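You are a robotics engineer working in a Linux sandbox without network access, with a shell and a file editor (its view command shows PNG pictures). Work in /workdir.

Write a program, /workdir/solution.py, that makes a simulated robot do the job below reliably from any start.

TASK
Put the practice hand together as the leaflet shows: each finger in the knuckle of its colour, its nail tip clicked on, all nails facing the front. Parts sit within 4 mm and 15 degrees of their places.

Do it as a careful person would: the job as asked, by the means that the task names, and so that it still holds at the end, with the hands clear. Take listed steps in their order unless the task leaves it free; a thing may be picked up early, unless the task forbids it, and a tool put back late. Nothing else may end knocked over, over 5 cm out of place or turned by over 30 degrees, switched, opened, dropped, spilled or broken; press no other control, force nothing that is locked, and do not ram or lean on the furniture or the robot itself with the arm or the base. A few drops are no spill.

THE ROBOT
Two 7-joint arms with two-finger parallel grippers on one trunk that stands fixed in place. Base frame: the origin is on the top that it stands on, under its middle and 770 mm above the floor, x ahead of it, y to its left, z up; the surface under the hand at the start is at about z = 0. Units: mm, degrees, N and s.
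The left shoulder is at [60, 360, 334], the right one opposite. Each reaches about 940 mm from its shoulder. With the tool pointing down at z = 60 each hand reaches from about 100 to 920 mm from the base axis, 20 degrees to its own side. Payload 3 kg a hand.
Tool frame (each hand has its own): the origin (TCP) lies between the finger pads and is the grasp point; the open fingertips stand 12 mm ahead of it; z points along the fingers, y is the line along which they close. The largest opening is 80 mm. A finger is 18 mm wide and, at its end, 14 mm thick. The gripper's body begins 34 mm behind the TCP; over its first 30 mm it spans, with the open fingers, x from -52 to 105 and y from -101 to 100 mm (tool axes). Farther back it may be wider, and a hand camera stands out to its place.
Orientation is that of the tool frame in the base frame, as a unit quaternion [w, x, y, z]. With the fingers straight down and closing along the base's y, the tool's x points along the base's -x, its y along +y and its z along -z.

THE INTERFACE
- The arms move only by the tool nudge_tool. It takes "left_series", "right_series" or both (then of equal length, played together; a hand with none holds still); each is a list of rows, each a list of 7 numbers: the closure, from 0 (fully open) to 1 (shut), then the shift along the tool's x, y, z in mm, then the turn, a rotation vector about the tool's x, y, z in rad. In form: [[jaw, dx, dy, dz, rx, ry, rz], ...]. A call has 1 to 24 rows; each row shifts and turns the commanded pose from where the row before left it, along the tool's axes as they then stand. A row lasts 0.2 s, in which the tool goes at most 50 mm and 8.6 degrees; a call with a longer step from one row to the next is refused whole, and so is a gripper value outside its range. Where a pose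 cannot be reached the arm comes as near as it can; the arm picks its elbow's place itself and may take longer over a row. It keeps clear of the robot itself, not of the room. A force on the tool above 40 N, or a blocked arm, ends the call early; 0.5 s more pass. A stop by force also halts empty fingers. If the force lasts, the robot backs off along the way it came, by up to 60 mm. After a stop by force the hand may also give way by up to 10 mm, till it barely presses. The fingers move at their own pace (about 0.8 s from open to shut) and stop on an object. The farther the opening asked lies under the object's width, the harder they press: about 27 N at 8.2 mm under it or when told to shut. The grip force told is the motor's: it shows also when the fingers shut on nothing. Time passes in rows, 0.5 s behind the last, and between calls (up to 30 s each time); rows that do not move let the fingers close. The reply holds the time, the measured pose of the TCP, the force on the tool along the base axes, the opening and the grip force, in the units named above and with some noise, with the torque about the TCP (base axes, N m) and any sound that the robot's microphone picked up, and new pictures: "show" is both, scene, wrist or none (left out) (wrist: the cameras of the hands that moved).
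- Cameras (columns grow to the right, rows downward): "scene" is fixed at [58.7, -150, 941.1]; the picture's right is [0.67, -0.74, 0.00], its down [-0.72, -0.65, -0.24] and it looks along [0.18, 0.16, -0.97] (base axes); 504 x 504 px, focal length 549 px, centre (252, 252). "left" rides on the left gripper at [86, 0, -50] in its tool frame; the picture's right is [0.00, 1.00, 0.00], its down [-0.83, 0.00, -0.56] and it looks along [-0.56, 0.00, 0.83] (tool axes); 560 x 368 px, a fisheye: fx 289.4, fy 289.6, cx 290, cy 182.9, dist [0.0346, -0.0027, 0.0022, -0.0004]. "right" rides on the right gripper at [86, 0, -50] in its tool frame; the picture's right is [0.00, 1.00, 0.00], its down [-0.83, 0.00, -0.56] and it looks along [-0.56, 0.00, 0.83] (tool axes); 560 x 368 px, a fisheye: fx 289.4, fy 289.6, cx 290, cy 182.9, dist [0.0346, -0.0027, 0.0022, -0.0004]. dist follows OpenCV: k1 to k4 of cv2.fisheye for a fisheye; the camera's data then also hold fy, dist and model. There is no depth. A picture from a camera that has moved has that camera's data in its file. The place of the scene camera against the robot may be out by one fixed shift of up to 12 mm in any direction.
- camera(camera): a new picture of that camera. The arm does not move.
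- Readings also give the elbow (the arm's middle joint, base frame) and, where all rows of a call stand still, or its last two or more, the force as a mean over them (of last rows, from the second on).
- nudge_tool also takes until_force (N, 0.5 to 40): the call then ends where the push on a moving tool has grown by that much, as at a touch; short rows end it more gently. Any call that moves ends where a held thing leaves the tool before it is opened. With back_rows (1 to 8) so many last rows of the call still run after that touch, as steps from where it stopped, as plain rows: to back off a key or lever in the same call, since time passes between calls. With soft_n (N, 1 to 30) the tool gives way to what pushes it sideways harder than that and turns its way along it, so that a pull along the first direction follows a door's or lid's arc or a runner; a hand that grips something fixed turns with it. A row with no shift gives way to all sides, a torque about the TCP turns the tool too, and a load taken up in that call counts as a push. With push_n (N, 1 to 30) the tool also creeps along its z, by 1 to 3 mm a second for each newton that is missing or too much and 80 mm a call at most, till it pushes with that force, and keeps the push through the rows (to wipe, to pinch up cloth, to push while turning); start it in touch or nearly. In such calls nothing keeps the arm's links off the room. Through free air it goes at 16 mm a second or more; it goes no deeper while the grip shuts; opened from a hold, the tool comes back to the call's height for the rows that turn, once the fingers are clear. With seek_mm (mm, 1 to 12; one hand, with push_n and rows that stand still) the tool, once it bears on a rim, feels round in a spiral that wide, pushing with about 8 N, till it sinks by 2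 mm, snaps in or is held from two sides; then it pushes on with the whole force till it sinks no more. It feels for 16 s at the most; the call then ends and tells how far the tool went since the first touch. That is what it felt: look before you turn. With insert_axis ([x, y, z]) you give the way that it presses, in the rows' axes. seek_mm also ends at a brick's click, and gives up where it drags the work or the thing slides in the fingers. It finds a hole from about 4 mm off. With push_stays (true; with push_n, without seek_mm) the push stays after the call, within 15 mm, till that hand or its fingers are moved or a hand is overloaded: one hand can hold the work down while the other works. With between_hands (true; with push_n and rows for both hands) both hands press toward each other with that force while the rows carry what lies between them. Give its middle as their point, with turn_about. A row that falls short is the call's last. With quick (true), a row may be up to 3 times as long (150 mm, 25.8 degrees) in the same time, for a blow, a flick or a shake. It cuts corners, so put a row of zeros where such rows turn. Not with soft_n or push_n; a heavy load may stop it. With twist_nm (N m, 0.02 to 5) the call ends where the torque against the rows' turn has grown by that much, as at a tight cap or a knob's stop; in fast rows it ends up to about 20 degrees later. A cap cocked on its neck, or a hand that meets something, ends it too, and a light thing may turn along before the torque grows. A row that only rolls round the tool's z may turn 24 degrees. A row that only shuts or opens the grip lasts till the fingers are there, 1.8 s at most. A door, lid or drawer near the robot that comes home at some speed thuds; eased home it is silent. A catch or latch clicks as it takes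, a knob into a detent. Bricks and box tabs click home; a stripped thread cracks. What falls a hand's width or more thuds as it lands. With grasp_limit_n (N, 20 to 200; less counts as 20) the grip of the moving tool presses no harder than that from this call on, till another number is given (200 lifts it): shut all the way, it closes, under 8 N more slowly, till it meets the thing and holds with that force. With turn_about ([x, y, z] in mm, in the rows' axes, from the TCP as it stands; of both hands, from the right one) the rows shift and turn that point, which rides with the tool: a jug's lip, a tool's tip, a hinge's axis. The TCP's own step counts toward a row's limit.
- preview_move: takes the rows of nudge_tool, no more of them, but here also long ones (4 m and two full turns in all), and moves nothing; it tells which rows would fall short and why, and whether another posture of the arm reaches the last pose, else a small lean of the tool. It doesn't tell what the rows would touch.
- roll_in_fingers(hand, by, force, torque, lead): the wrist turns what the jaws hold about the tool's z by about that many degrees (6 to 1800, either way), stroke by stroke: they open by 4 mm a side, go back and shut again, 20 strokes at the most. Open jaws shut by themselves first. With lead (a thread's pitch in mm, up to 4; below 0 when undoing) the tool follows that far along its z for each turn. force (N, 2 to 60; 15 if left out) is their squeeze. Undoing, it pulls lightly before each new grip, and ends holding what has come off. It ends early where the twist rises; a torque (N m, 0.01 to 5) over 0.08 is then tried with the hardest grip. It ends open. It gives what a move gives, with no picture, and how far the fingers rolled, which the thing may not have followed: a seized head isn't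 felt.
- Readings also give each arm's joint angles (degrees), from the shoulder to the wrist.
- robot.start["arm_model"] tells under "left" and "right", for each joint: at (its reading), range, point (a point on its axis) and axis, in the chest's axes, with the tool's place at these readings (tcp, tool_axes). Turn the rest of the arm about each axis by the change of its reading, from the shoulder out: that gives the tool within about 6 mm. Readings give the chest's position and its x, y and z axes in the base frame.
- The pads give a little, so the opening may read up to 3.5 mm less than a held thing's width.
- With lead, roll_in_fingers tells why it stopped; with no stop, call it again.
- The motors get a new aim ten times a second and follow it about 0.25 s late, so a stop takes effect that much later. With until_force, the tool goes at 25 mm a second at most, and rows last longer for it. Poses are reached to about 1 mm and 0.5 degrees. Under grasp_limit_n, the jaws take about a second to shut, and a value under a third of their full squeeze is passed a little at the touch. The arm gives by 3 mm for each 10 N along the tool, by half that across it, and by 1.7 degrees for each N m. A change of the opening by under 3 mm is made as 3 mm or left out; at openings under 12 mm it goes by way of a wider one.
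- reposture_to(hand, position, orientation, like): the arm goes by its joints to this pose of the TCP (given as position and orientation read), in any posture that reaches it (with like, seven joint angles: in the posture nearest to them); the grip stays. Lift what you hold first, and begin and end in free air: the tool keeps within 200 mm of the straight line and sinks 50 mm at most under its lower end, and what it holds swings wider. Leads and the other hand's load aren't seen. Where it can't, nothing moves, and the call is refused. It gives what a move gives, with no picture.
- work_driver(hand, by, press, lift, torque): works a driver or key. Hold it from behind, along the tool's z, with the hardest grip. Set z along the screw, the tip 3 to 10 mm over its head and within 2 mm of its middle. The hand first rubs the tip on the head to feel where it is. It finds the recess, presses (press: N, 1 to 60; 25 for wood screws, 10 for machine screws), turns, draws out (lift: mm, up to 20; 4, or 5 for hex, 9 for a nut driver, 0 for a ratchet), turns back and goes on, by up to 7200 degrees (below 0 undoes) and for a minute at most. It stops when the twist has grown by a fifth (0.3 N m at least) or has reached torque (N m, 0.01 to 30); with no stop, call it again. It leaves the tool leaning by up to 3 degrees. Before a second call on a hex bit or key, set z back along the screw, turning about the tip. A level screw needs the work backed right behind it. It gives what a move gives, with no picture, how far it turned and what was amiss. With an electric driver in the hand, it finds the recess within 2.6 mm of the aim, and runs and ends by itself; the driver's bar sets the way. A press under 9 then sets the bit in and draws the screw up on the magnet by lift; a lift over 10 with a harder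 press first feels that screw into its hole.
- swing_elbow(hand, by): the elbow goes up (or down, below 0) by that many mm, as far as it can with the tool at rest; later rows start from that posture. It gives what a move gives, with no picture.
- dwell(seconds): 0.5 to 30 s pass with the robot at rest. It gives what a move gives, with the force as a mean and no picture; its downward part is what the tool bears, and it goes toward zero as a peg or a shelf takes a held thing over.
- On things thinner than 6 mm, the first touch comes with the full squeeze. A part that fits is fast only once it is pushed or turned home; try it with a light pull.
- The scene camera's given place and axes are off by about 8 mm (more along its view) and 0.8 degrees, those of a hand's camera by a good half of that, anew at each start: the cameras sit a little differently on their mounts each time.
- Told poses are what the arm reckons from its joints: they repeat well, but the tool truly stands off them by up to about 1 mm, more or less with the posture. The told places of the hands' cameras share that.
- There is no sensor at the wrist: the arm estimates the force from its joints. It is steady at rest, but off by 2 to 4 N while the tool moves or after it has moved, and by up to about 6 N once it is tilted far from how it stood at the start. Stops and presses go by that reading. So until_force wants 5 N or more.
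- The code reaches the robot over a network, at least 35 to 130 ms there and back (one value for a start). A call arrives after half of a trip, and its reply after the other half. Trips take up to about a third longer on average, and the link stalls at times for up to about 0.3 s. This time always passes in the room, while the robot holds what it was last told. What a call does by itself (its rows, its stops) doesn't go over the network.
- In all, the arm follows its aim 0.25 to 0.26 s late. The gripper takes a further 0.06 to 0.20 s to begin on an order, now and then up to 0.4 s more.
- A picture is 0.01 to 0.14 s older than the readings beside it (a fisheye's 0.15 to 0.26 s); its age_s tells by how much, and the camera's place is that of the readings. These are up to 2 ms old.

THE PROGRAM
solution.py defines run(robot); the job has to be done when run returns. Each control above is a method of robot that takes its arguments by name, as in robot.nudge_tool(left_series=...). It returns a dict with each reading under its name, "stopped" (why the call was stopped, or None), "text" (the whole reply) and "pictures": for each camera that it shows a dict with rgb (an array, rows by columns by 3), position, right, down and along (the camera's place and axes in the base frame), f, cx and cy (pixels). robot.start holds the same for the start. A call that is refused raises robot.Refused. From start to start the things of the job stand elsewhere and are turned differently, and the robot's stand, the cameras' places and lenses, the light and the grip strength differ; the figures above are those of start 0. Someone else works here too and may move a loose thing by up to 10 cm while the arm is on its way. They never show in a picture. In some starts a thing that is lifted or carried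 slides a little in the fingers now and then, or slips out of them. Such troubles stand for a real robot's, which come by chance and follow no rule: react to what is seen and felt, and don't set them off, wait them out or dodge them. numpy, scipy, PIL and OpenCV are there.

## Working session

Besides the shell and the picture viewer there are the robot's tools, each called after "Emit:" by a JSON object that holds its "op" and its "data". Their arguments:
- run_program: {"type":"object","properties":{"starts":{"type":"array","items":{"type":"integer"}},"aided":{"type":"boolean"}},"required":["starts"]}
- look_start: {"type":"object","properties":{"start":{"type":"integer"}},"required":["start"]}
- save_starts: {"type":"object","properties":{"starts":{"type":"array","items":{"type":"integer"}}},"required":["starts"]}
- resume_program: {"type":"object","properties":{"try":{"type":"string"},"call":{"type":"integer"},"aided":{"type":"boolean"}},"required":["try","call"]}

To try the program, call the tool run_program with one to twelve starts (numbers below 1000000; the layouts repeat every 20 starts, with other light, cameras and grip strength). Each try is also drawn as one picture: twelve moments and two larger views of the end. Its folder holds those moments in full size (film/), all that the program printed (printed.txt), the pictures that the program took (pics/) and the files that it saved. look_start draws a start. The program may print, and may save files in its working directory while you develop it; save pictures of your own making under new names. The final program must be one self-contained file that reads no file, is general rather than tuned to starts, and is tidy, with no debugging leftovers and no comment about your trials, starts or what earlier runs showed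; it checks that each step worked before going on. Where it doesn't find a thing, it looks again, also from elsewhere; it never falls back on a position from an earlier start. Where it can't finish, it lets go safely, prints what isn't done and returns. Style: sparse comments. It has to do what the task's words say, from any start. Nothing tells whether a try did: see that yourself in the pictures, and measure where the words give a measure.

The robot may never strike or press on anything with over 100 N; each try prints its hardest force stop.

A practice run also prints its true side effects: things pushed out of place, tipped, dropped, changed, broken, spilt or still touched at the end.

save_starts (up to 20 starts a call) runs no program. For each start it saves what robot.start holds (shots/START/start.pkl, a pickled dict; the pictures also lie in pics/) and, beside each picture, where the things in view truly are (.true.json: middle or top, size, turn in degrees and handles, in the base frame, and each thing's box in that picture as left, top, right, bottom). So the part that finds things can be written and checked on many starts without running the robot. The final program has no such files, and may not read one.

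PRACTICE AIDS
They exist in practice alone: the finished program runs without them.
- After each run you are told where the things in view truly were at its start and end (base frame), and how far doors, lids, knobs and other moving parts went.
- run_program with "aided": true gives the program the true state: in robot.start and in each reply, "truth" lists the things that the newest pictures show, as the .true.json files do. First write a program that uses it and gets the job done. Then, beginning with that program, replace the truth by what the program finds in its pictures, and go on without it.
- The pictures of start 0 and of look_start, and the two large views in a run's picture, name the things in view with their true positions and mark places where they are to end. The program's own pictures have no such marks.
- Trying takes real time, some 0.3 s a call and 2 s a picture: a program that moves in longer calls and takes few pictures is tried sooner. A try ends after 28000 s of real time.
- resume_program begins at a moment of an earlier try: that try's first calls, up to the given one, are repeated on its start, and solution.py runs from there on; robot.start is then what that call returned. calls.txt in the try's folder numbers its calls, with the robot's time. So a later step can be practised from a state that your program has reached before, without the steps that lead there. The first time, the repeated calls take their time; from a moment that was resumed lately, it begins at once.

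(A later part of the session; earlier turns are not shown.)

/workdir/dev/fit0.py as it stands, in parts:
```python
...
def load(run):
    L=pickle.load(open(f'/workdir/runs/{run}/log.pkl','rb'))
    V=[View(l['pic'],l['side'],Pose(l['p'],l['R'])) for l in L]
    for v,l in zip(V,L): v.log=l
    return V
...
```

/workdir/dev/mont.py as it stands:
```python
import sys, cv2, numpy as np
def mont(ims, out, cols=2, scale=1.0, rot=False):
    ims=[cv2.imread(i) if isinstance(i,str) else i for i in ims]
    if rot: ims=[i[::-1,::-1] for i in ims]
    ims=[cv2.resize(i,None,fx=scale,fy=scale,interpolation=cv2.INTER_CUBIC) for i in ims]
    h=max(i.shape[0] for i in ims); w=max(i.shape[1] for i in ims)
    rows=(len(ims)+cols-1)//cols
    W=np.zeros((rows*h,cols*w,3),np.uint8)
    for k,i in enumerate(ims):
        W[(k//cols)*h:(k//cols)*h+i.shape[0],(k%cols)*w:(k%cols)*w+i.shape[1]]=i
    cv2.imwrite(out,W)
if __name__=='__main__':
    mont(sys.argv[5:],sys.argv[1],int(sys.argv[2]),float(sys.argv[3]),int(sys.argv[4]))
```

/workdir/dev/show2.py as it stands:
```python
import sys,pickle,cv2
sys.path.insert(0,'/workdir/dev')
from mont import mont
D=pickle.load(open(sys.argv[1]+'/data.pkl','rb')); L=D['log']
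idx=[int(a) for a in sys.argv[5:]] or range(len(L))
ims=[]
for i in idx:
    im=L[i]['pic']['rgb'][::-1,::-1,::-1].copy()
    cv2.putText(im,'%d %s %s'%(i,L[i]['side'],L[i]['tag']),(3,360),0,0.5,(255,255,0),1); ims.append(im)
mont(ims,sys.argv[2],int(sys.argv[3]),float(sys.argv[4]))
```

Emit:
{"op": "run_program", "data": {"starts": [11,12,13,14,15,16,17,18,19], "aided": true}}

```text
start 11: the program ran to its end; ended at 75 s after 66 calls; force stops 0; side effects: none; picture: runs/011_start11/film.png
truly, at the start (base frame, mm): practice hand middle [282.0, 3.0, 66.0], turned -135.0 degrees; practice thumb middle [367.0, 146.0, 24.0], turned -51.0 degrees; practice index finger middle [299.0, 186.0, 40.0], turned -109.0 degrees; practice middle finger middle [232.0, 267.0, 45.0], turned -81.0 degrees; practice ring finger middle [297.0, 241.0, 42.0], turned -64.0 degrees; practice little finger middle [233.0, 211.0, 34.0], turned -99.0 degrees; red nail tip middle [232.0, -188.0, 21.0], turned -17.0 degrees; yellow nail tip middle [310.0, -214.0, 31.0], turned -85.0 degrees; green nail tip middle [243.0, -237.0, 31.0], turned -73.0 degrees; blue nail tip middle [315.0, -160.0, 31.0], turned -103.0 degrees; purple nail tip middle [306.0, -269.0, 31.0], turned -81.0 degrees; practice hand leaflet middle [576.0, -169.0, 133.0], turned -101.0 degrees; nail tip board middle [281.0, -212.0, 9.0], turned -95.0 degrees
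truly, at the end (base frame, mm): practice hand middle [282.0, 3.0, 66.0], turned -135.0 degrees; practice thumb middle [367.0, 146.0, 24.0], turned -51.0 degrees; practice index finger middle [299.0, 186.0, 40.0], turned -109.0 degrees; practice middle finger middle [232.0, 267.0, 45.0], turned -81.0 degrees; practice ring finger middle [297.0, 241.0, 42.0], turned -64.0 degrees; practice little finger middle [233.0, 211.0, 34.0], turned -99.0 degrees; red nail tip middle [232.0, -188.0, 21.0], turned -17.0 degrees; yellow nail tip middle [310.0, -214.0, 31.0], turned -85.0 degrees; green nail tip middle [243.0, -237.0, 31.0], turned -73.0 degrees; blue nail tip middle [315.0, -160.0, 31.0], turned -103.0 degrees; purple nail tip middle [306.0, -269.0, 31.0], turned -81.0 degrees; finger block middle [267.0, 240.0, 10.0], turned -89.0 degrees; nail tip board middle [281.0, -212.0, 9.0], turned -95.0 degrees; practice hand leaflet middle [576.0, -169.0, 133.0], turned -101.0 degrees
over left [262.   0. 298.] [ 56. -16.  -0. 140.  14.  65.  49.] 1.0 [ 0.3 -0.  -0. ] 5.7
over left [ 271. -197.  241.] [ 68.  22.   0. 100.   2.  73.   8.] 8.3 [0.1 0.2 0.1] 4.8
over left [ 341. -200.  237.] [ 67.  20.  -2. 107. -11.  55. -78.] 3.6 [-0.3  0.1  0.3] 4.9
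board left [ 287. -212.  143.] [ 73.  25.  -3. 115. -14.  37. -99.] 7.7 [ 0.1 -0.3  0.3] 2.5
board left [ 281. -216.  143.] [ 71.  32.  -1.  99.  -5.  63. -17.] 6.0 [-0.2  0.4  0.4] 3.8
board left [ 255. -212.  140.] [ 71.  24.  -0. 116.  -0.  40.  71.] 5.5 [ 0.  -0.2  0.8] 4.8
hand left [292.  -7. 205.] [ 59.  -1.  -2. 138.   3.  58.   9.] 1.6 [-0.5  0.5  0. ] 3.2
over right [262.   0. 298.] [ 56. -16.  -0. 140.  14.  65.  49.] 0.4 [ 0.1 -0.2  0.2] 7.7
over right [271. 197. 241.] [ 68.  22.   0. 100.   2.  73.   8.] 7.8 [-0.3 -0.  -0.2] 4.8
over right [341. 200. 237.] [ 67.  20.  -2. 107. -11.  55. -78.] 4.4 [ 0.4  0.4 -0. ] 5.3
block right [273. 240. 163.] [ 74.  26.  -3. 110. -13.  42. -99.] 8.6 [-0.2 -0.   0.2] 2.5
block the right arm cannot swing there: it found no way there; nothing moved
block the right arm cannot swing there: it found no way there; nothing moved
thumb right [378. 146. 123.] [ 53.  29.   2. 109.  14.  51.  45.] 7.7 [ 0.4 -0.2  0.2] 4.6
thumb right [367. 157. 123.] [ 62.  31.  -1. 104.  -8.  58. -24.] 4.9 [-0.1 -0.3  0.2] 3.8
thumb right [365. 146. 124.] [  64.   23.   -4.  122.  -14.   30. -108.] 1.8 [-0.4  0.1 -0. ] 4.2
hand right [292.  13. 205.] [ 57.   0.  -0. 137.   4.  58.  10.] 3.5 [-0.1 -0.2  0.5] 4.4

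start 12: the program ran to its end; ended at 77 s after 69 calls; force stops 0; side effects: none; picture: runs/011_start12/film.png
truly, at the start (base frame, mm): practice hand middle [244.0, 12.0, 66.0], turned -161.0 degrees; practice thumb middle [313.0, 376.0, 10.0], turned -5.0 degrees; practice index finger middle [325.0, 171.0, 40.0], turned -110.0 degrees; practice middle finger middle [260.0, 254.0, 45.0], turned -82.0 degrees; practice ring finger middle [325.0, 226.0, 42.0], turned -65.0 degrees; red nail tip middle [249.0, -212.0, 31.0], turned -107.0 degrees; yellow nail tip middle [313.0, -242.0, 31.0], turned -82.0 degrees; green nail tip middle [236.0, -252.0, 21.0], turned 6.0 degrees; blue nail tip middle [315.0, -187.0, 31.0], turned -100.0 degrees; purple nail tip middle [312.0, -297.0, 31.0], turned -78.0 degrees; practice hand leaflet middle [570.0, -171.0, 133.0], turned -82.0 degrees; nail tip board middle [284.0, -241.0, 9.0], turned -92.0 degrees; finger block middle [295.0, 226.0, 10.0], turned -90.0 degrees
truly, at the end (base frame, mm): practice hand middle [244.0, 12.0, 66.0], turned -161.0 degrees; practice thumb middle [313.0, 376.0, 10.0], turned -5.0 degrees; practice index finger middle [325.0, 171.0, 40.0], turned -110.0 degrees; practice middle finger middle [260.0, 254.0, 45.0], turned -82.0 degrees; practice ring finger middle [325.0, 226.0, 42.0], turned -65.0 degrees; practice little finger middle [260.0, 198.0, 34.0], turned -100.0 degrees; red nail tip middle [249.0, -212.0, 31.0], turned -107.0 degrees; yellow nail tip middle [313.0, -242.0, 31.0], turned -82.0 degrees; green nail tip middle [236.0, -252.0, 21.0], turned 6.0 degrees; blue nail tip middle [315.0, -187.0, 31.0], turned -100.0 degrees; purple nail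 tip middle [312.0, -297.0, 31.0], turned -78.0 degrees; finger block middle [295.0, 226.0, 10.0], turned -90.0 degrees; nail tip board middle [284.0, -241.0, 9.0], turned -92.0 degrees; practice hand leaflet middle [570.0, -171.0, 133.0], turned -82.0 degrees
over left [262.   0. 298.] [ 56. -16.  -0. 141.  14.  65.  49.] 0.4 [ 0.2 -0.   0.4] 6.2
over left [ 271. -196.  241.] [ 68.  22.   0. 100.   2.  73.   8.] 7.7 [-0.1  0.1  0.4] 5.2
over left [ 342. -201.  237.] [ 67.  20.  -2. 106. -11.  55. -78.] 3.2 [ 0.1 -0.4 -0.1] 6.6
board left [ 290. -241.  143.] [  73.   29.   -2.  109.  -13.   40. -100.] 9.3 [-0.1 -0.3 -0.1] 2.8
board left [ 284. -245.  143.] [ 71.  37.  -0.  91.  -5.  66. -17.] 22.3 [-0.1 -0.5  0.1] 4.2
board left [ 257. -241.  140.] [ 72.  28.   0. 109.  -0.  43.  72.] 9.2 [-0.3  0.1  0.4] 5.4
hand left [254.   2. 205.] [ 62.  -5.  -2. 143.   4.  57.  12.] 5.5 [-0.1  0.   0.2] 3.6
over right [262.  -0. 298.] [ 56. -16.  -0. 140.  14.  65.  49.] 0.6 [0.2 0.1 0.1] 7.6
over right [271. 197. 241.] [ 68.  22.   0. 100.   2.  73.   8.] 7.9 [-0.1  0.  -0.2] 4.9
over right [341. 201. 237.] [ 67.  20.  -2. 106. -11.  55. -78.] 2.6 [-0.2  0.  -0.2] 5.4
block right [301. 226. 163.] [  72.   25.   -3.  111.  -13.   41. -101.] 8.4 [-0.3  0.5 -0.5] 2.5
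block right [295. 230. 163.] [ 70.  34.  -1.  93.  -5.  67. -18.] 2.1 [-0.  0. -0.] 3.5
block right [269. 226. 160.] [ 70.  25.   0. 111.  -0.  44.  70.] 0.4 [0.2 0.2 0.2] 6.3
thumb right [324. 376. 109.] [62. 70. 12. 41.  2. 76. 66.] 6.2 [-0.1 -0.5  0.2] 3.8
no route thumb 90
thumb right [311. 376. 110.] [ 46.  69.  50.  62. -61.  70. -84.] 2.9 [0.  0.3 0.2] 7.1
hand right [254.  22. 205.] [ 66.  -2.  -4. 139.   5.  57.  13.] 3.5 [-0.1 -0.4 -0.4] 6.0

start 13: the program ran to its end; ended at 75 s after 67 calls; force stops 0; side effects: none; picture: runs/011_start13/film.png
truly, at the start (base frame, mm): practice hand middle [285.0, -8.0, 66.0], turned -132.0 degrees; practice thumb middle [369.0, 236.0, 24.0], turned 37.0 degrees; practice index finger middle [279.0, 187.0, 40.0], turned -122.0 degrees; practice middle finger middle [232.0, 281.0, 45.0], turned -94.0 degrees; practice ring finger middle [290.0, 241.0, 42.0], turned -77.0 degrees; practice little finger middle [220.0, 226.0, 34.0], turned -112.0 degrees; red nail tip middle [244.0, -206.0, 31.0], turned -99.0 degrees; yellow nail tip middle [311.0, -228.0, 31.0], turned -74.0 degrees; green nail tip middle [249.0, -262.0, 31.0], turned -62.0 degrees; blue nail tip middle [306.0, -173.0, 31.0], turned -92.0 degrees; purple nail tip middle [317.0, -282.0, 31.0], turned -70.0 degrees; practice hand leaflet middle [603.0, -128.0, 133.0], turned -98.0 degrees; nail tip board middle [282.0, -230.0, 9.0], turned -84.0 degrees
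truly, at the end (base frame, mm): practice hand middle [285.0, -8.0, 66.0], turned -132.0 degrees; practice thumb middle [369.0, 236.0, 24.0], turned 37.0 degrees; practice index finger middle [279.0, 187.0, 40.0], turned -122.0 degrees; practice middle finger middle [232.0, 281.0, 45.0], turned -94.0 degrees; practice ring finger middle [290.0, 241.0, 42.0], turned -77.0 degrees; practice little finger middle [220.0, 226.0, 34.0], turned -112.0 degrees; red nail tip middle [244.0, -206.0, 31.0], turned -99.0 degrees; yellow nail tip middle [311.0, -228.0, 31.0], turned -74.0 degrees; green nail tip middle [249.0, -262.0, 31.0], turned -62.0 degrees; blue nail tip middle [306.0, -173.0, 31.0], turned -92.0 degrees; purple nail tip middle [317.0, -282.0, 31.0], turned -70.0 degrees; nail tip board middle [282.0, -230.0, 9.0], turned -84.0 degrees; finger block middle [260.0, 247.0, 10.0], turned -102.0 degrees; practice hand leaflet middle [603.0, -128.0, 133.0], turned -98.0 degrees
over left [261.  -0. 298.] [ 56. -16.  -0. 140.  14.  65.  49.] 0.8 [-0.6  0.1 -0.2] 6.7
over left [ 270. -196.  241.] [ 68.  22.   0. 100.   2.  73.   8.] 8.0 [0.1 0.4 0.1] 5.1
over left [ 342. -200.  237.] [ 67.  20.  -2. 107. -11.  55. -78.] 3.5 [-0.3  0.2  0.1] 5.6
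board left [ 288. -230.  143.] [ 73.  27.  -3. 111. -13.  39. -99.] 7.5 [0.2 0.  0.5] 2.4
board left [ 282. -234.  143.] [ 71.  35.  -1.  94.  -5.  65. -17.] 1.0 [ 0.  -0.1  0.1] 4.0
board left [ 255. -230.  140.] [ 72.  27.   0. 111.  -0.  42.  72.] 0.5 [-0.2 -0.1  0.3] 4.8
hand left [295. -18. 205.] [ 55.   1.   2. 135.   4.  58.  10.] 1.9 [0.3 0.1 0.2] 2.4
over right [262.  -0. 298.] [ 56. -16.  -0. 140.  14.  65.  49.] 0.5 [-0.1  0.2 -0.7] 6.5
over right [271. 197. 241.] [ 68.  22.   0. 100.   2.  73.   8.] 7.8 [-0.4 -0.  -0.3] 4.1
over right [341. 200. 237.] [ 67.  20.  -2. 107. -11.  55. -78.] 3.6 [ 0.2  0.3 -0.1] 4.6
block right [266. 247. 163.] [ 75.  27.  -2. 109. -13.  42. -98.] 8.2 [ 0.1 -0.3 -0.1] 2.1
block the right arm cannot swing there: it found no way there; nothing moved
block the right arm cannot swing there: it found no way there; nothing moved
thumb right [380. 236. 123.] [58. 41.  2. 89. 14. 59. 51.] 0.6 [ 0.2 -0.3 -0.2] 6.4
thumb right [369. 247. 123.] [ 65.  45.  -1.  80.  -6.  69. -22.] 11.7 [-0.3  0.1  0. ] 3.0
thumb right [367. 236. 124.] [  66.   34.   -2.  103.  -12.   39. -106.] 2.2 [-0.1 -0.1  0.5] 3.1
hand right [295.   2. 205.] [ 58.  -1.  -2. 138.   3.  58.   9.] 0.2 [-0.1  0.1  0.1] 4.0

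start 14: the program ran to its end; ended at 82 s after 69 calls; force stops 0; side effects: none; picture: runs/011_start14/film.png
truly, at the start (base frame, mm): practice hand middle [271.0, -7.0, 66.0], turned -37.0 degrees; practice thumb middle [354.0, 296.0, 29.0], turned -73.0 degrees; practice index finger middle [362.0, 186.0, 40.0], turned -105.0 degrees; practice middle finger middle [291.0, 264.0, 45.0], turned -77.0 degrees; practice ring finger middle [358.0, 241.0, 42.0], turned -60.0 degrees; practice little finger middle [295.0, 208.0, 34.0], turned -95.0 degrees; red nail tip middle [221.0, -181.0, 21.0], turned -49.0 degrees; yellow nail tip middle [305.0, -216.0, 31.0], turned -85.0 degrees; green nail tip middle [238.0, -238.0, 31.0], turned -73.0 degrees; blue nail tip middle [310.0, -161.0, 31.0], turned -103.0 degrees; purple nail tip middle [283.0, -263.0, 20.0], turned -49.0 degrees; practice hand leaflet middle [639.0, -92.0, 133.0], turned -79.0 degrees; nail tip board middle [276.0, -213.0, 9.0], turned -95.0 degrees
truly, at the end (base frame, mm): practice hand middle [271.0, -7.0, 66.0], turned -37.0 degrees; practice thumb middle [354.0, 296.0, 29.0], turned -73.0 degrees; practice index finger middle [362.0, 186.0, 40.0], turned -105.0 degrees; practice middle finger middle [291.0, 264.0, 45.0], turned -77.0 degrees; practice ring finger middle [358.0, 241.0, 42.0], turned -60.0 degrees; practice little finger middle [295.0, 208.0, 34.0], turned -95.0 degrees; red nail tip middle [221.0, -181.0, 21.0], turned -49.0 degrees; yellow nail tip middle [305.0, -216.0, 31.0], turned -85.0 degrees; green nail tip middle [238.0, -238.0, 31.0], turned -73.0 degrees; blue nail tip middle [310.0, -161.0, 31.0], turned -103.0 degrees;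 purple nail tip middle [283.0, -263.0, 20.0], turned -49.0 degrees; nail tip board middle [276.0, -213.0, 9.0], turned -95.0 degrees; finger block middle [328.0, 239.0, 10.0], turned -85.0 degrees; practice hand leaflet middle [639.0, -92.0, 133.0], turned -79.0 degrees
over left [261.   0. 297.] [ 56. -16.  -0. 141.  14.  65.  49.] 0.8 [ 0.   0.3 -0.1] 6.2
over left [ 270. -196.  241.] [ 68.  22.   0. 100.   2.  73.   8.] 8.1 [-0.5  0.1  0.3] 4.6
over left [ 342. -200.  236.] [ 67.  20.  -2. 107. -11.  55. -78.] 2.7 [ 0.1  0.1 -0.3] 4.8
board left [ 282. -213.  143.] [ 73.  25.  -3. 116. -14.  37. -99.] 9.1 [-0.1  0.5  0.1] 2.4
board left [ 276. -217.  143.] [ 71.  32.  -1.  99.  -5.  63. -16.] 10.6 [-0.1 -0.4  0.1] 3.4
board left [ 249. -213.  140.] [ 72.  24.   0. 116.   0.  40.  72.] 1.1 [-0.1 -0.2  0. ] 4.5
hand left [281. -17. 205.] [ 59.  -0.  -1. 137.   4.  58.  11.] 2.6 [-0.2 -0.2  0.4] 1.9
over right [261.   0. 298.] [ 56. -16.  -0. 140.  14.  65.  49.] 0.8 [-0.3  0.3  0.4] 7.2
over right [270. 196. 241.] [ 68.  22.   0. 100.   2.  73.   8.] 8.1 [ 0.4 -0.1  0.1] 4.0
over right [342. 200. 237.] [ 67.  20.  -2. 107. -11.  55. -78.] 2.5 [ 0.1 -0.2 -0.1] 5.0
block right [334. 239. 163.] [  69.   29.   -2.  105.  -12.   43. -104.] 7.7 [-0.   0.4 -0.3] 1.9
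block right [328. 243. 163.] [ 68.  38.  -1.  86.  -6.  70. -20.] 6.3 [-0.1 -0.4  0.6] 3.0
block right [301. 239. 160.] [ 68.  28.  -0. 105.   0.  46.  68.] 0.6 [-0.4  0.2  0.3] 4.8
thumb right [365. 296. 128.] [61. 49.  2. 73. 13. 65. 56.] 4.1 [ 0.  -0.3 -0.3] 3.2
thumb right [354. 307. 128.] [ 62.  57.  10.  58. -14.  80. -17.] 2.0 [-0.3  0.3  0.3] 2.9
thumb right [352. 296. 129.] [  69.   42.   -2.   89.  -11.   46. -105.] 2.5 [-0.  -0.3 -0.1] 2.9
hand right [281.   3. 205.] [ 60.  -2.  -3. 139.   4.  58.  10.] 0.4 [-0.5 -0.1  0.3] 3.2

start 15: the program ran to its end; ended at 77 s after 68 calls; force stops 0; side effects: none; picture: runs/011_start15/film.png
truly, at the start (base frame, mm): practice hand middle [266.0, -24.0, 66.0], turned -101.0 degrees; practice thumb middle [319.0, 289.0, 29.0], turned -84.0 degrees; practice index finger middle [309.0, 179.0, 40.0], turned -116.0 degrees; practice middle finger middle [252.0, 268.0, 45.0], turned -88.0 degrees; practice ring finger middle [314.0, 234.0, 42.0], turned -71.0 degrees; practice little finger middle [246.0, 213.0, 34.0], turned -106.0 degrees; red nail tip middle [241.0, -198.0, 21.0], turned -123.0 degrees; yellow nail tip middle [314.0, -240.0, 31.0], turned -73.0 degrees; green nail tip middle [253.0, -276.0, 31.0], turned -61.0 degrees; blue nail tip middle [288.0, -122.0, 8.0], turned 90.0 degrees; purple nail tip middle [338.0, -302.0, 20.0], turned 41.0 degrees; practice hand leaflet middle [620.0, -84.0, 133.0], turned -103.0 degrees; finger block middle [284.0, 237.0, 10.0], turned -96.0 degrees; nail tip board middle [285.0, -244.0, 9.0], turned -83.0 degrees
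truly, at the end (base frame, mm): practice hand middle [266.0, -24.0, 66.0], turned -101.0 degrees; practice thumb middle [319.0, 289.0, 29.0], turned -84.0 degrees; practice index finger middle [309.0, 179.0, 40.0], turned -116.0 degrees; practice middle finger middle [252.0, 268.0, 45.0], turned -88.0 degrees; practice ring finger middle [314.0, 234.0, 42.0], turned -71.0 degrees; practice little finger middle [246.0, 213.0, 34.0], turned -106.0 degrees; red nail tip middle [241.0, -198.0, 21.0], turned -123.0 degrees; yellow nail tip middle [314.0, -240.0, 31.0], turned -73.0 degrees; green nail tip middle [253.0, -276.0, 31.0], turned -61.0 degrees; blue nail tip middle [288.0, -122.0, 8.0], turned 90.0 degrees; purple nail tip middle [338.0, -302.0, 20.0], turned 41.0 degrees; nail tip board middle [285.0, -244.0, 9.0], turned -83.0 degrees; finger block middle [284.0, 237.0, 10.0], turned -96.0 degrees; practice hand leaflet middle [620.0, -84.0, 133.0], turned -103.0 degrees
over left [262.  -0. 298.] [ 56. -16.  -0. 140.  14.  65.  49.] 0.8 [-0.6 -0.1  0.2] 5.4
over left [ 271. -197.  241.] [ 68.  22.   0. 100.   2.  73.   8.] 8.1 [ 0.2  0.2 -0. ] 5.1
over left [ 341. -200.  237.] [ 67.  20.  -2. 107. -11.  55. -78.] 2.2 [ 0.  -0.3  0.5] 4.7
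board left [ 291. -244.  143.] [  73.   29.   -2.  108.  -13.   40. -100.] 8.4 [-0.4  0.2 -0.2] 2.2
board left [ 285. -248.  143.] [ 71.  38.  -0.  90.  -5.  67. -17.] 23.8 [ 0.1 -0.2  0.3] 3.0
board left [ 258. -244.  140.] [ 72.  29.   0. 108.   0.  43.  72.] 10.5 [-0.4  0.2  0.1] 4.5
hand left [276. -34. 205.] [ 57.   2.   3. 135.   4.  58.  12.] 4.2 [-0.1  0.1  0.2] 3.0
over right [262.   0. 298.] [ 56. -16.  -0. 140.  14.  65.  49.] 0.7 [-0.  -0.   0.3] 6.9
over right [271. 197. 241.] [ 68.  22.   0. 100.   2.  73.   8.] 8.2 [0.3 0.5 0.2] 4.3
over right [341. 200. 237.] [ 67.  20.  -2. 107. -11.  55. -78.] 3.2 [-0.1  0.2 -0.1] 5.4
block right [290. 237. 163.] [  73.   26.   -3.  110.  -13.   42. -100.] 9.3 [-0.3  0.2 -0.3] 2.7
block right [284. 241. 163.] [ 71.  35.  -1.  91.  -5.  68. -17.] 17.9 [-0.1 -0.2  0.4] 4.0
block right [257. 237. 160.] [ 72.  26.  -0. 109.   0.  45.  72.] 5.7 [-0.4 -0.4  0.8] 4.5
thumb right [330. 289. 128.] [63. 44.  2. 82. 14. 61. 57.] 8.7 [-0.1 -0.3  0.2] 4.2
thumb right [319. 300. 128.] [ 70.  51.  -0.  68.  -5.  75. -18.] 1.0 [-0.4 -0.4 -0.3] 4.1
thumb right [317. 289. 129.] [  72.   38.   -2.   95.  -12.   44. -102.] 0.9 [-0.1  0.5  0.1] 3.9
hand right [276. -14. 205.] [ 58.  -5.  -1. 143.   4.  57.  10.] 2.5 [-0.3 -0.2 -0.3] 5.7

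start 16: the program ran to its end; ended at 75 s after 67 calls; force stops 0; side effects: none; picture: runs/011_start16/film.png
truly, at the start (base frame, mm): practice hand middle [300.0, -34.0, 66.0], turned -78.0 degrees; practice thumb middle [331.0, 261.0, 29.0], turned -90.0 degrees; practice index finger middle [308.0, 153.0, 40.0], turned -122.0 degrees; practice middle finger middle [262.0, 248.0, 45.0], turned -94.0 degrees; practice ring finger middle [320.0, 207.0, 42.0], turned -77.0 degrees; practice little finger middle [250.0, 193.0, 34.0], turned -112.0 degrees; red nail tip middle [238.0, -201.0, 31.0], turned -103.0 degrees; yellow nail tip middle [302.0, -240.0, 20.0], turned 98.0 degrees; green nail tip middle [241.0, -285.0, 21.0], turned -98.0 degrees; blue nail tip middle [302.0, -172.0, 31.0], turned -96.0 degrees; purple nail tip middle [306.0, -282.0, 31.0], turned -74.0 degrees; practice hand leaflet middle [579.0, -136.0, 133.0], turned -72.0 degrees; hair roller middle [350.0, -754.0, 133.0], turned -180.0 degrees; nail tip board middle [274.0, -228.0, 9.0], turned -88.0 degrees; hair roller middle [300.0, -754.0, 133.0], turned -180.0 degrees
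truly, at the end (base frame, mm): practice hand middle [300.0, -34.0, 66.0], turned -78.0 degrees; practice thumb middle [331.0, 261.0, 29.0], turned -90.0 degrees; practice index finger middle [308.0, 153.0, 40.0], turned -122.0 degrees; practice middle finger middle [262.0, 248.0, 45.0], turned -94.0 degrees; practice ring finger middle [320.0, 207.0, 42.0], turned -77.0 degrees; practice little finger middle [250.0, 193.0, 34.0], turned -112.0 degrees; red nail tip middle [238.0, -201.0, 31.0], turned -103.0 degrees; yellow nail tip middle [302.0, -240.0, 20.0], turned 98.0 degrees; green nail tip middle [241.0, -285.0, 21.0], turned -98.0 degrees; blue nail tip middle [302.0, -172.0, 31.0], turned -96.0 degrees; purple nail tip middle [306.0, -282.0, 31.0], turned -74.0 degrees; nail tip board middle [274.0, -228.0, 9.0], turned -88.0 degrees; finger block middle [290.0, 213.0, 10.0], turned -102.0 degrees; practice hand leaflet middle [579.0, -136.0, 133.0], turned -72.0 degrees
over left [262.   0. 298.] [ 56. -16.  -0. 140.  14.  65.  49.] 0.9 [0.3 0.1 0.2] 6.4
over left [ 271. -197.  241.] [ 68.  22.   0. 100.   2.  73.   8.] 8.2 [ 0.5  0.2 -0.1] 5.0
over left [ 341. -201.  237.] [ 67.  20.  -2. 106. -11.  55. -78.] 3.5 [-0.1  0.5 -0.1] 6.8
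board left [ 280. -228.  143.] [ 74.  27.  -3. 112. -13.  39. -99.] 7.7 [-0.  -0.3 -0.1] 2.8
board left [ 274. -232.  143.] [ 72.  35.  -0.  95.  -5.  65. -16.] 15.9 [-0.1  0.4  0.4] 3.9
board left [ 248. -228.  140.] [ 72.  26.   0. 112.  -0.  41.  72.] 3.4 [0.4 0.  0.3] 5.6
hand left [310. -44. 205.] [ 56.   6.   1. 129.   3.  60.  10.] 5.9 [-0.8  0.6 -0.5] 3.3
over right [262.   0. 298.] [ 56. -16.  -0. 140.  14.  65.  49.] 0.6 [-0.  -0.  -0.5] 7.1
over right [271. 197. 241.] [ 68.  22.   0. 100.   2.  73.   8.] 8.0 [0.2 0.3 0.5] 4.1
over right [341. 200. 237.] [ 67.  20.  -2. 107. -11.  55. -78.] 4.5 [ 0.2 -0.1 -0.1] 4.8
block right [296. 213. 163.] [  72.   23.   -3.  115.  -13.   40. -101.] 8.1 [ 0.2 -0.   0.2] 2.2
block right [290. 217. 163.] [ 70.  31.  -1.  97.  -5.  65. -18.] 5.3 [-0.2 -0.6  0.3] 3.8
block right [264. 213. 160.] [ 70.  23.   0. 114.  -0.  43.  70.] 0.6 [ 0.  -0.5  0.3] 5.4
thumb right [342. 261. 128.] [61. 41.  2. 88. 14. 59. 54.] 3.6 [-0.2 -0.1  0.1] 4.6
thumb right [331. 272. 128.] [ 69.  46.  -1.  77.  -5.  71. -19.] 1.7 [ 0.3  0.2 -0.5] 3.2
thumb right [329. 261. 129.] [  70.   35.   -2.  101.  -12.   41. -103.] 1.8 [0.6 0.1 0.4] 4.4
hand right [310. -24. 205.] [ 52.  -3.   1. 140.   2.  58.   6.] 3.0 [-0.2  0.2 -0.6] 4.8

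start 17: the program ran to its end; ended at 61 s after 57 calls; force stops 0; side effects: none; picture: runs/011_start17/film.png
truly, at the start (base frame, mm): practice hand middle [277.0, 11.0, 66.0], turned -77.0 degrees; practice thumb middle [172.0, 297.0, 10.0], turned -98.0 degrees; practice index finger middle [327.0, 167.0, 40.0], turned -109.0 degrees; practice middle finger middle [260.0, 249.0, 45.0], turned -81.0 degrees; practice ring finger middle [325.0, 222.0, 42.0], turned -64.0 degrees; practice little finger middle [261.0, 193.0, 34.0], turned -99.0 degrees; red nail tip middle [223.0, -211.0, 21.0], turned 160.0 degrees; yellow nail tip middle [294.0, -235.0, 20.0], turned 110.0 degrees; green nail tip middle [239.0, -273.0, 31.0], turned -72.0 degrees; blue nail tip middle [310.0, -195.0, 31.0], turned -102.0 degrees; purple nail tip middle [302.0, -305.0, 31.0], turned -80.0 degrees; practice hand leaflet middle [650.0, -88.0, 133.0], turned -82.0 degrees; nail tip board middle [276.0, -248.0, 9.0], turned -94.0 degrees
truly, at the end (base frame, mm): practice hand middle [277.0, 11.0, 66.0], turned -77.0 degrees; practice thumb middle [172.0, 297.0, 10.0], turned -98.0 degrees; practice index finger middle [327.0, 167.0, 40.0], turned -109.0 degrees; practice middle finger middle [260.0, 249.0, 45.0], turned -81.0 degrees; practice ring finger middle [325.0, 222.0, 42.0], turned -64.0 degrees; practice little finger middle [261.0, 193.0, 34.0], turned -99.0 degrees; red nail tip middle [223.0, -211.0, 21.0], turned 160.0 degrees; yellow nail tip middle [294.0, -235.0, 20.0], turned 110.0 degrees; green nail tip middle [239.0, -273.0, 31.0], turned -72.0 degrees; blue nail tip middle [310.0, -195.0, 31.0], turned -102.0 degrees;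 purple nail tip middle [302.0, -305.0, 31.0], turned -80.0 degrees; finger block middle [296.0, 222.0, 10.0], turned -89.0 degrees; nail tip board middle [276.0, -248.0, 9.0], turned -94.0 degrees; practice hand leaflet middle [650.0, -88.0, 133.0], turned -82.0 degrees
over left [262.   1. 298.] [ 56. -16.  -0. 141.  14.  65.  49.] 0.7 [0.1 0.5 0. ] 6.6
over left [ 271. -196.  241.] [ 68.  22.   0. 100.   2.  73.   8.] 8.2 [ 0.3 -0.5 -0.3] 4.5
over left [ 342. -201.  237.] [ 67.  20.  -2. 106. -11.  55. -78.] 3.5 [-0.1 -0.2 -0.4] 5.1
board left [ 282. -248.  143.] [ 74.  29.  -2. 108. -13.  41. -99.] 7.5 [-0.2 -0.1 -0.3] 2.2
board left [ 276. -252.  143.] [ 72.  38.  -1.  89.  -5.  67. -16.] 34.6 [0.1 0.2 0.2] 4.3
board the left arm cannot swing there: it found no way there; nothing moved
hand left [287.   1. 205.] [ 59.  -2.  -3. 139.   3.  58.   9.] 6.1 [-0.4  0.2  0.1] 4.4
over right [261.   0. 298.] [ 56. -16.  -0. 140.  14.  65.  49.] 0.3 [-0.2  0.3  0.3] 7.7
over right [270. 196. 241.] [ 68.  22.   0. 100.   2.  73.   8.] 7.6 [-0.1 -0.  -0.4] 4.6
over right [342. 200. 237.] [ 67.  20.  -2. 107. -11.  55. -78.] 2.2 [ 0.1 -0.2  0.7] 5.5
block right [302. 222. 163.] [  71.   25.   -3.  112.  -13.   40. -101.] 8.0 [-0.   0.4  0.3] 2.5
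block right [296. 226. 163.] [ 70.  33.  -1.  94.  -5.  67. -18.] 5.4 [0.1 0.3 0.4] 3.5
block right [269. 222. 160.] [ 70.  24.   0. 112.  -0.  44.  70.] 0.4 [-0.7 -0.   0. ] 5.0
no route thumb 0
no route thumb 90
no route thumb 180
hand right [287.  21. 205.] [ 57.   1.   1. 136.   4.  58.  11.] 2.2 [0.2 0.4 0.6] 2.8

start 18: the program ran to its end; ended at 81 s after 71 calls; force stops 0; side effects: none; picture: runs/011_start18/film.png
truly, at the start (base frame, mm): practice hand middle [264.0, -2.0, 66.0], turned -79.0 degrees; practice thumb middle [358.0, 277.0, 29.0], turned -75.0 degrees; practice index finger middle [363.0, 168.0, 40.0], turned -107.0 degrees; practice middle finger middle [294.0, 248.0, 45.0], turned -79.0 degrees; practice ring finger middle [360.0, 222.0, 42.0], turned -62.0 degrees; practice little finger middle [296.0, 192.0, 34.0], turned -97.0 degrees; red nail tip middle [230.0, -197.0, 31.0], turned -110.0 degrees; yellow nail tip middle [292.0, -231.0, 31.0], turned -85.0 degrees; green nail tip middle [226.0, -237.0, 21.0], turned -101.0 degrees; blue nail tip middle [297.0, -176.0, 31.0], turned -103.0 degrees; purple nail tip middle [286.0, -286.0, 31.0], turned -81.0 degrees; practice hand leaflet middle [592.0, -80.0, 133.0], turned -96.0 degrees; nail tip board middle [262.0, -228.0, 9.0], turned -95.0 degrees; finger block middle [330.0, 221.0, 10.0], turned -87.0 degrees
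truly, at the end (base frame, mm): practice hand middle [264.0, -2.0, 66.0], turned -79.0 degrees; practice thumb middle [358.0, 277.0, 29.0], turned -75.0 degrees; practice index finger middle [363.0, 168.0, 40.0], turned -107.0 degrees; practice middle finger middle [294.0, 248.0, 45.0], turned -79.0 degrees; practice ring finger middle [360.0, 222.0, 42.0], turned -62.0 degrees; practice little finger middle [296.0, 192.0, 34.0], turned -97.0 degrees; red nail tip middle [230.0, -197.0, 31.0], turned -110.0 degrees; yellow nail tip middle [292.0, -231.0, 31.0], turned -85.0 degrees; green nail tip middle [226.0, -237.0, 21.0], turned -101.0 degrees; blue nail tip middle [297.0, -176.0, 31.0], turned -103.0 degrees; purple nail tip middle [286.0, -286.0, 31.0], turned -81.0 degrees; finger block middle [330.0, 221.0, 10.0], turned -87.0 degrees; nail tip board middle [262.0, -228.0, 9.0], turned -95.0 degrees; practice hand leaflet middle [592.0, -80.0, 133.0], turned -96.0 degrees
over left [262.   1. 298.] [ 56. -16.  -0. 141.  14.  65.  49.] 0.6 [ 0. -0.  0.] 8.1
over left [ 271. -196.  241.] [ 68.  22.   0. 100.   2.  73.   8.] 7.9 [-0.5  0.   0.4] 4.5
over left [ 342. -201.  237.] [ 67.  20.  -2. 106. -11.  55. -78.] 4.6 [0.1 0.4 0. ] 5.5
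board left [ 268. -228.  143.] [ 75.  26.  -3. 113. -13.  38. -97.] 8.3 [ 0.   0.2 -0.3] 2.6
board left [ 262. -232.  143.] [ 73.  34.  -1.  96.  -5.  64. -15.] 33.9 [-0.2 -0.1 -0.3] 3.4
board left [ 236. -228.  140.] [ 73.  26.   0. 113.   0.  41.  73.] 1.2 [ 0.2  0.2 -0.1] 5.2
hand left [274. -12. 205.] [ 63.  -2.  -4. 139.   4.  58.  11.] 7.9 [ 0.3  0.  -0.4] 2.4
over right [262.   1. 298.] [ 56. -16.  -0. 140.  14.  65.  49.] 0.6 [-0.2 -0.1  0.5] 7.1
over right [270. 197. 241.] [ 68.  22.   0. 100.   2.  73.   8.] 8.0 [-0.4 -0.   0.3] 4.0
over right [341. 200. 237.] [ 67.  20.  -2. 107. -11.  55. -78.] 2.6 [ 0.1 -0.1 -0.2] 4.9
block right [336. 221. 163.] [  68.   26.   -2.  109.  -12.   41. -105.] 7.8 [ 0.1 -0.3  0.3] 2.5
block right [330. 225. 163.] [ 67.  35.  -1.  91.  -6.  68. -20.] 6.1 [ 0.1 -0.3  0.7] 2.7
block right [304. 221. 160.] [ 67.  26.   0. 109.  -0.  45.  67.] 0.6 [-0.2  0.2 -0.3] 4.7
thumb right [369. 277. 128.] [60. 46.  2. 79. 13. 63. 54.] 3.0 [0.  0.  0.1] 3.5
thumb right [358. 288. 128.] [ 67.  52.  -0.  67.  -6.  75. -21.] 1.1 [ 0.1 -0.2 -0. ] 3.3
thumb right [356. 277. 129.] [  68.   39.   -2.   94.  -12.   44. -105.] 0.3 [-0.3  0.2  0.1] 3.0
hand right [274.   8. 205.] [ 62.  -2.  -4. 139.   4.  57.  11.] 0.5 [-0.2 -0.  -0.2] 4.3

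start 19: the program ran to its end; ended at 74 s after 67 calls; force stops 0; side effects: none; picture: runs/011_start19/film.png
truly, at the start (base frame, mm): practice hand middle [307.0, -30.0, 66.0], turned -108.0 degrees; practice thumb middle [200.0, 182.0, 10.0], turned 87.0 degrees; practice index finger middle [327.0, 180.0, 40.0], turned -112.0 degrees; practice middle finger middle [265.0, 265.0, 45.0], turned -84.0 degrees; practice ring finger middle [329.0, 235.0, 42.0], turned -67.0 degrees; practice little finger middle [263.0, 209.0, 34.0], turned -102.0 degrees; red nail tip middle [253.0, -200.0, 31.0], turned -106.0 degrees; yellow nail tip middle [318.0, -229.0, 31.0], turned -81.0 degrees; green nail tip middle [252.0, -256.0, 31.0], turned -69.0 degrees; blue nail tip middle [329.0, -186.0, 20.0], turned -49.0 degrees; purple nail tip middle [331.0, -268.0, 20.0], turned -78.0 degrees; practice hand leaflet middle [607.0, -130.0, 133.0], turned -100.0 degrees; nail tip board middle [288.0, -229.0, 9.0], turned -91.0 degrees; finger block middle [299.0, 236.0, 10.0], turned -92.0 degrees
truly, at the end (base frame, mm): practice hand middle [307.0, -30.0, 66.0], turned -108.0 degrees; practice thumb middle [200.0, 182.0, 10.0], turned 87.0 degrees; practice index finger middle [327.0, 180.0, 40.0], turned -112.0 degrees; practice middle finger middle [265.0, 265.0, 45.0], turned -84.0 degrees; practice ring finger middle [329.0, 235.0, 42.0], turned -67.0 degrees; practice little finger middle [263.0, 209.0, 34.0], turned -102.0 degrees; red nail tip middle [253.0, -200.0, 31.0], turned -106.0 degrees; yellow nail tip middle [318.0, -229.0, 31.0], turned -81.0 degrees; green nail tip middle [252.0, -256.0, 31.0], turned -69.0 degrees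; blue nail tip middle [329.0, -186.0, 20.0], turned -49.0 degrees; purple nail tip middle [331.0, -268.0, 20.0], turned -78.0 degrees; nail tip board middle [288.0, -229.0, 9.0], turned -91.0 degrees; finger block middle [299.0, 236.0, 10.0], turned -92.0 degrees; practice hand leaflet middle [607.0, -130.0, 133.0], turned -100.0 degrees
over left [261.   0. 297.] [ 56. -16.  -0. 141.  14.  65.  49.] 0.8 [-0.2 -0.2  0.2] 6.0
over left [ 271. -196.  241.] [ 68.  22.   0. 100.   2.  73.   8.] 8.1 [-0.6 -0.1  0.3] 5.6
over left [ 342. -200.  237.] [ 67.  20.  -2. 107. -11.  55. -78.] 2.4 [-0.   0.3 -0.2] 6.4
board left [ 294. -229.  143.] [  72.   27.   -3.  111.  -13.   39. -100.] 8.5 [ 0.1 -0.3  0.1] 2.4
board left [ 288. -233.  143.] [ 71.  35.  -1.  94.  -5.  65. -17.] 11.7 [-0.5  0.   0.1] 4.1
board left [ 261. -229.  140.] [ 71.  27.   0. 111.  -0.  42.  71.] 0.6 [-0.1 -0.4  0.8] 5.6
hand left [317. -40. 205.] [ 55.   6.   1. 129.   3.  60.   9.] 1.8 [ 0.3 -0.3  0.1] 3.2
over right [261.  -0. 297.] [ 56. -16.  -0. 141.  14.  65.  49.] 0.5 [-0.1  0.   0.1] 7.3
over right [270. 196. 241.] [ 68.  22.   0. 100.   2.  73.   8.] 7.7 [-0.3  0.  -0.3] 4.3
over right [342. 200. 236.] [ 67.  20.  -2. 107. -11.  55. -78.] 3.8 [-0.2  0.2  0. ] 5.2
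block right [306. 236. 163.] [  71.   27.   -2.  108.  -12.   42. -102.] 7.3 [-0.2 -0.3 -0.2] 2.8
block right [299. 240. 163.] [ 70.  36.  -0.  90.  -5.  68. -18.] 1.4 [-0.4 -0.5 -0.3] 4.1
block right [272. 236. 160.] [ 70.  27.   0. 108.  -0.  45.  70.] 0.3 [-0.1  0.5 -0.3] 5.4
thumb right [210. 182. 109.] [ 68.  24.   4. 120.  19.  42.  57.] 4.7 [0.2 0.1 0.1] 3.6
thumb the right arm cannot swing there: it found no way there; nothing moved
thumb right [198. 182. 110.] [ 40.  28.  37. 124. -44.  39. -71.] 0.5 [-0.3  0.  -0. ] 4.9
hand right [317. -20. 205.] [ 54.  -2.  -2. 139.   2.  58.   6.] 19.0 [ 0.1 -0.1  0.5] 6.2
```

```bash
cd /workdir && ls runs/010_start7/film; sed -n 15,34p runs/010_start7/calls.txt; python - <<'EOF'
import pickle,numpy as np
np.set_printoptions(suppress=True,precision=1,linewidth=200)
for s in (7,4,0):
    D=pickle.load(open(f'runs/010_start{s}/data.pkl','rb'))
    for l in D['log'][3:6]: print(s,l['tag'],l['p'],np.degrees(l['q']))
    print(D['start']['pictures']['scene']['position'])
EOF
```

```text
00_0s.png
01_5s.png
02_5s.png
03_11s.png
04_11s.png
05_16s.png
06_16s.png
07_24s.png
08_24s.png
09_29s.png
10_29s.png
11_34s.png
15 16.4 s camera
16 18.0 s nudge_tool
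17 18.7 s nudge_tool
18 18.8 s camera
19 23.6 s nudge_tool
20 24.4 s nudge_tool
21 24.5 s camera
22 25.5 s nudge_tool
23 26.2 s nudge_tool
24 27.0 s nudge_tool
25 27.8 s nudge_tool
26 28.6 s nudge_tool
27 29.4 s nudge_tool
28 30.2 s nudge_tool
29 31.1 s nudge_tool
30 31.9 s nudge_tool
31 32.8 s nudge_tool
32 33.6 s nudge_tool
7 board [ 244.6 -242.6  143. ] [ 68.5  27.3   6.4 111.1 -19.6  40.6 -91.1]
7 board [ 238.4 -246.1  143. ] [ 30.3  53.9  58.5  91.4 -46.9  78.8  10.6]
[-158.3  -50.  1319.5]
4 board [ 275.  -256.8  143.3] [ 66.   30.5   7.  105.6 -19.3  42.7 -94.1]
4 board [ 268.5 -260.8  143.1] [ 37.9  50.2  46.6  85.5 -38.4  76.4   3. ]
4 hand [344.5  19.3 205. ] [ 44.3   0.9   5.5 135.5   1.1  58.5   4. ]
[ 64.8 699.2 643.3]
0 board [ 282.8 -248.2  143.4] [ 65.2  29.6   6.7 107.  -19.3  42.1 -95. ]
0 board [ 276.6 -252.2  143.1] [ 45.1  43.6  34.   88.3 -28.6  71.6  -2.5]
0 hand [266.1   9.8 204.7] [ 51.3  -5.    6.9 142.7   4.9  57.1  10. ]
[  58.7 -150.   941.1]
```

View /workdir/runs/010_start7/film.png

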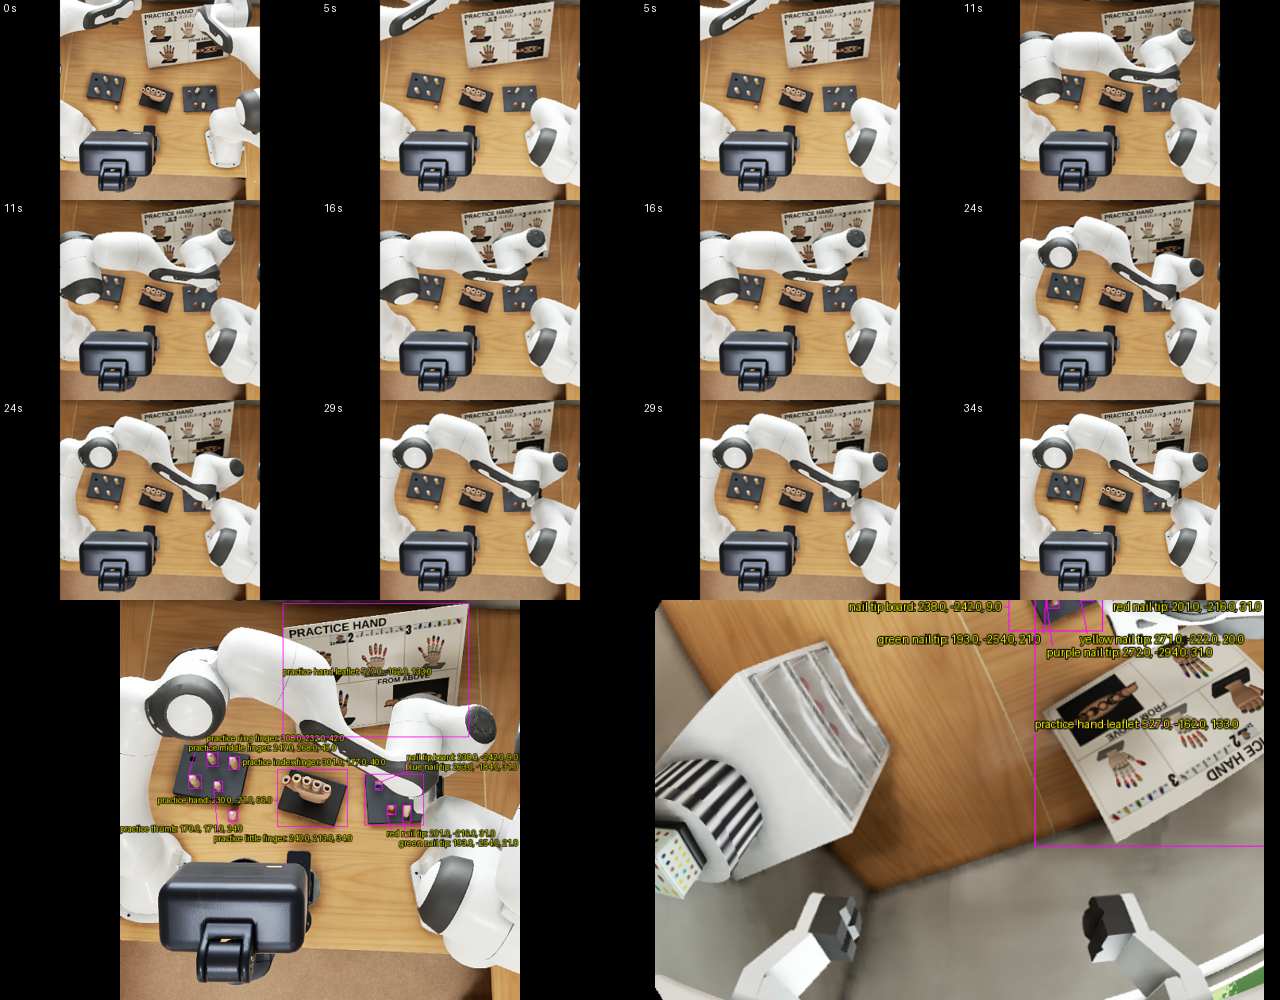

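```bash
cd /workdir
cat > dev/build.sh <<'EOF'
#!/bin/sh
cd /workdir; cat src/*.py "$@" > solution.py
EOF
chmod +x dev/build.sh
cat > dev/e8.py <<'EOF'
def run(robot):
    s=robot.start
    print(s.keys())
    print(s['text'][:300] if 'text' in s else '')
    print({k:np.round(s[k],1).tolist() for k in s if 'joint' in k or 'position' in k})
    for row in ([0,0,0,-40,0,0,0],[0,20,0,0,0,0,0],[0,-20,0,0,0,0,0],[0,0,20,0,0,0,0],[0,0,-20,0,0,0,0]):
        r=robot.preview_move(left_series=[row]*3)
        print(row,{k:v for k,v in r.items() if k in('text','stopped')})
    print(r.keys())
    r=robot.nudge_tool(left_series=[[0,0,0,-40,0,0,0]]); print(r['text'])
EOF
cat src/a_math.py dev/e8.py > solution.py; python - <<'EOF'
import pickle,numpy as np
D=pickle.load(open('/workdir/runs/010_start7/data.pkl','rb'))
print(D['start']['arm_model'])
EOF
```

```text
{'left': {'at': [19.1, 0.08, 4.41, 126.71, -0.01, 53.21, 23.5], 'range': [[-164.0, 164.0], [-99.0, 99.0], [-164.0, 164.0], [6.0, 174.0], [-164.0, 164.0], [-33.0, 179.0], [-209.0, 119.0]], 'point': [[60.0, 360.0, 0.0], [60.0, 360.0, 0.0], [60.4, 359.9, 316.0], [136.1, 326.9, 315.9], [463.3, 184.5, 152.0], [463.3, 184.5, 152.0], [544.0, 149.4, 45.0]], 'axis': [[0.0, 0.0, -1.0], [0.3272, 0.945, 0.0], [-0.0013, 0.0004, -1.0], [0.3989, 0.917, -0.0001], [-0.7343, 0.3195, 0.5989], [0.399, 0.917, 0.0], [-0.0001, 0.0001, 1.0]], 'slides': [False, False, False, False, False, False, False], 'tcp': [544.1, 149.4, -55.0], 'tool_axes': [[-1.0, 0.0002, -0.0001], [0.0002, 1.0, -0.0001], [0.0001, -0.0001, -1.0]]}, 'right': {'at': [5.33, -18.99, 5.8, 144.8, 2.29, 54.09, 9.48], 'range': [[-164.0, 164.0], [-99.0, 99.0], [-164.0, 164.0], [6.0, 174.0], [-164.0, 164.0], [-33.0, 179.0], [-209.0, 119.0]], 'point': [[60.0, -360.0, 0.0], [60.0, -360.0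, 0.0], [-42.4, -369.5, 298.8], [34.1, -354.0, 325.5], [388.1, -291.7, 167.3], [388.1, -291.7, 167.3], [475.0, -277.2, 60.3]], 'axis': [[0.0, 0.0, 1.0], [-0.0929, 0.9957, 0.0], [-0.324, -0.0302, 0.9456], [-0.1876, 0.9817, -0.0329], [0.7992, 0.1331, -0.5861], [-0.1646, 0.9864, -0.0005], [0.0005, -0.0004, -1.0]], 'slides': [False, False, False, False, False, False, False], 'tcp': [475.1, -277.3, -39.7], 'tool_axes': [[-1.0, 0.0001, -0.0005], [0.0001, 1.0, -0.0004], [0.0005, -0.0004, -1.0]]}}
```

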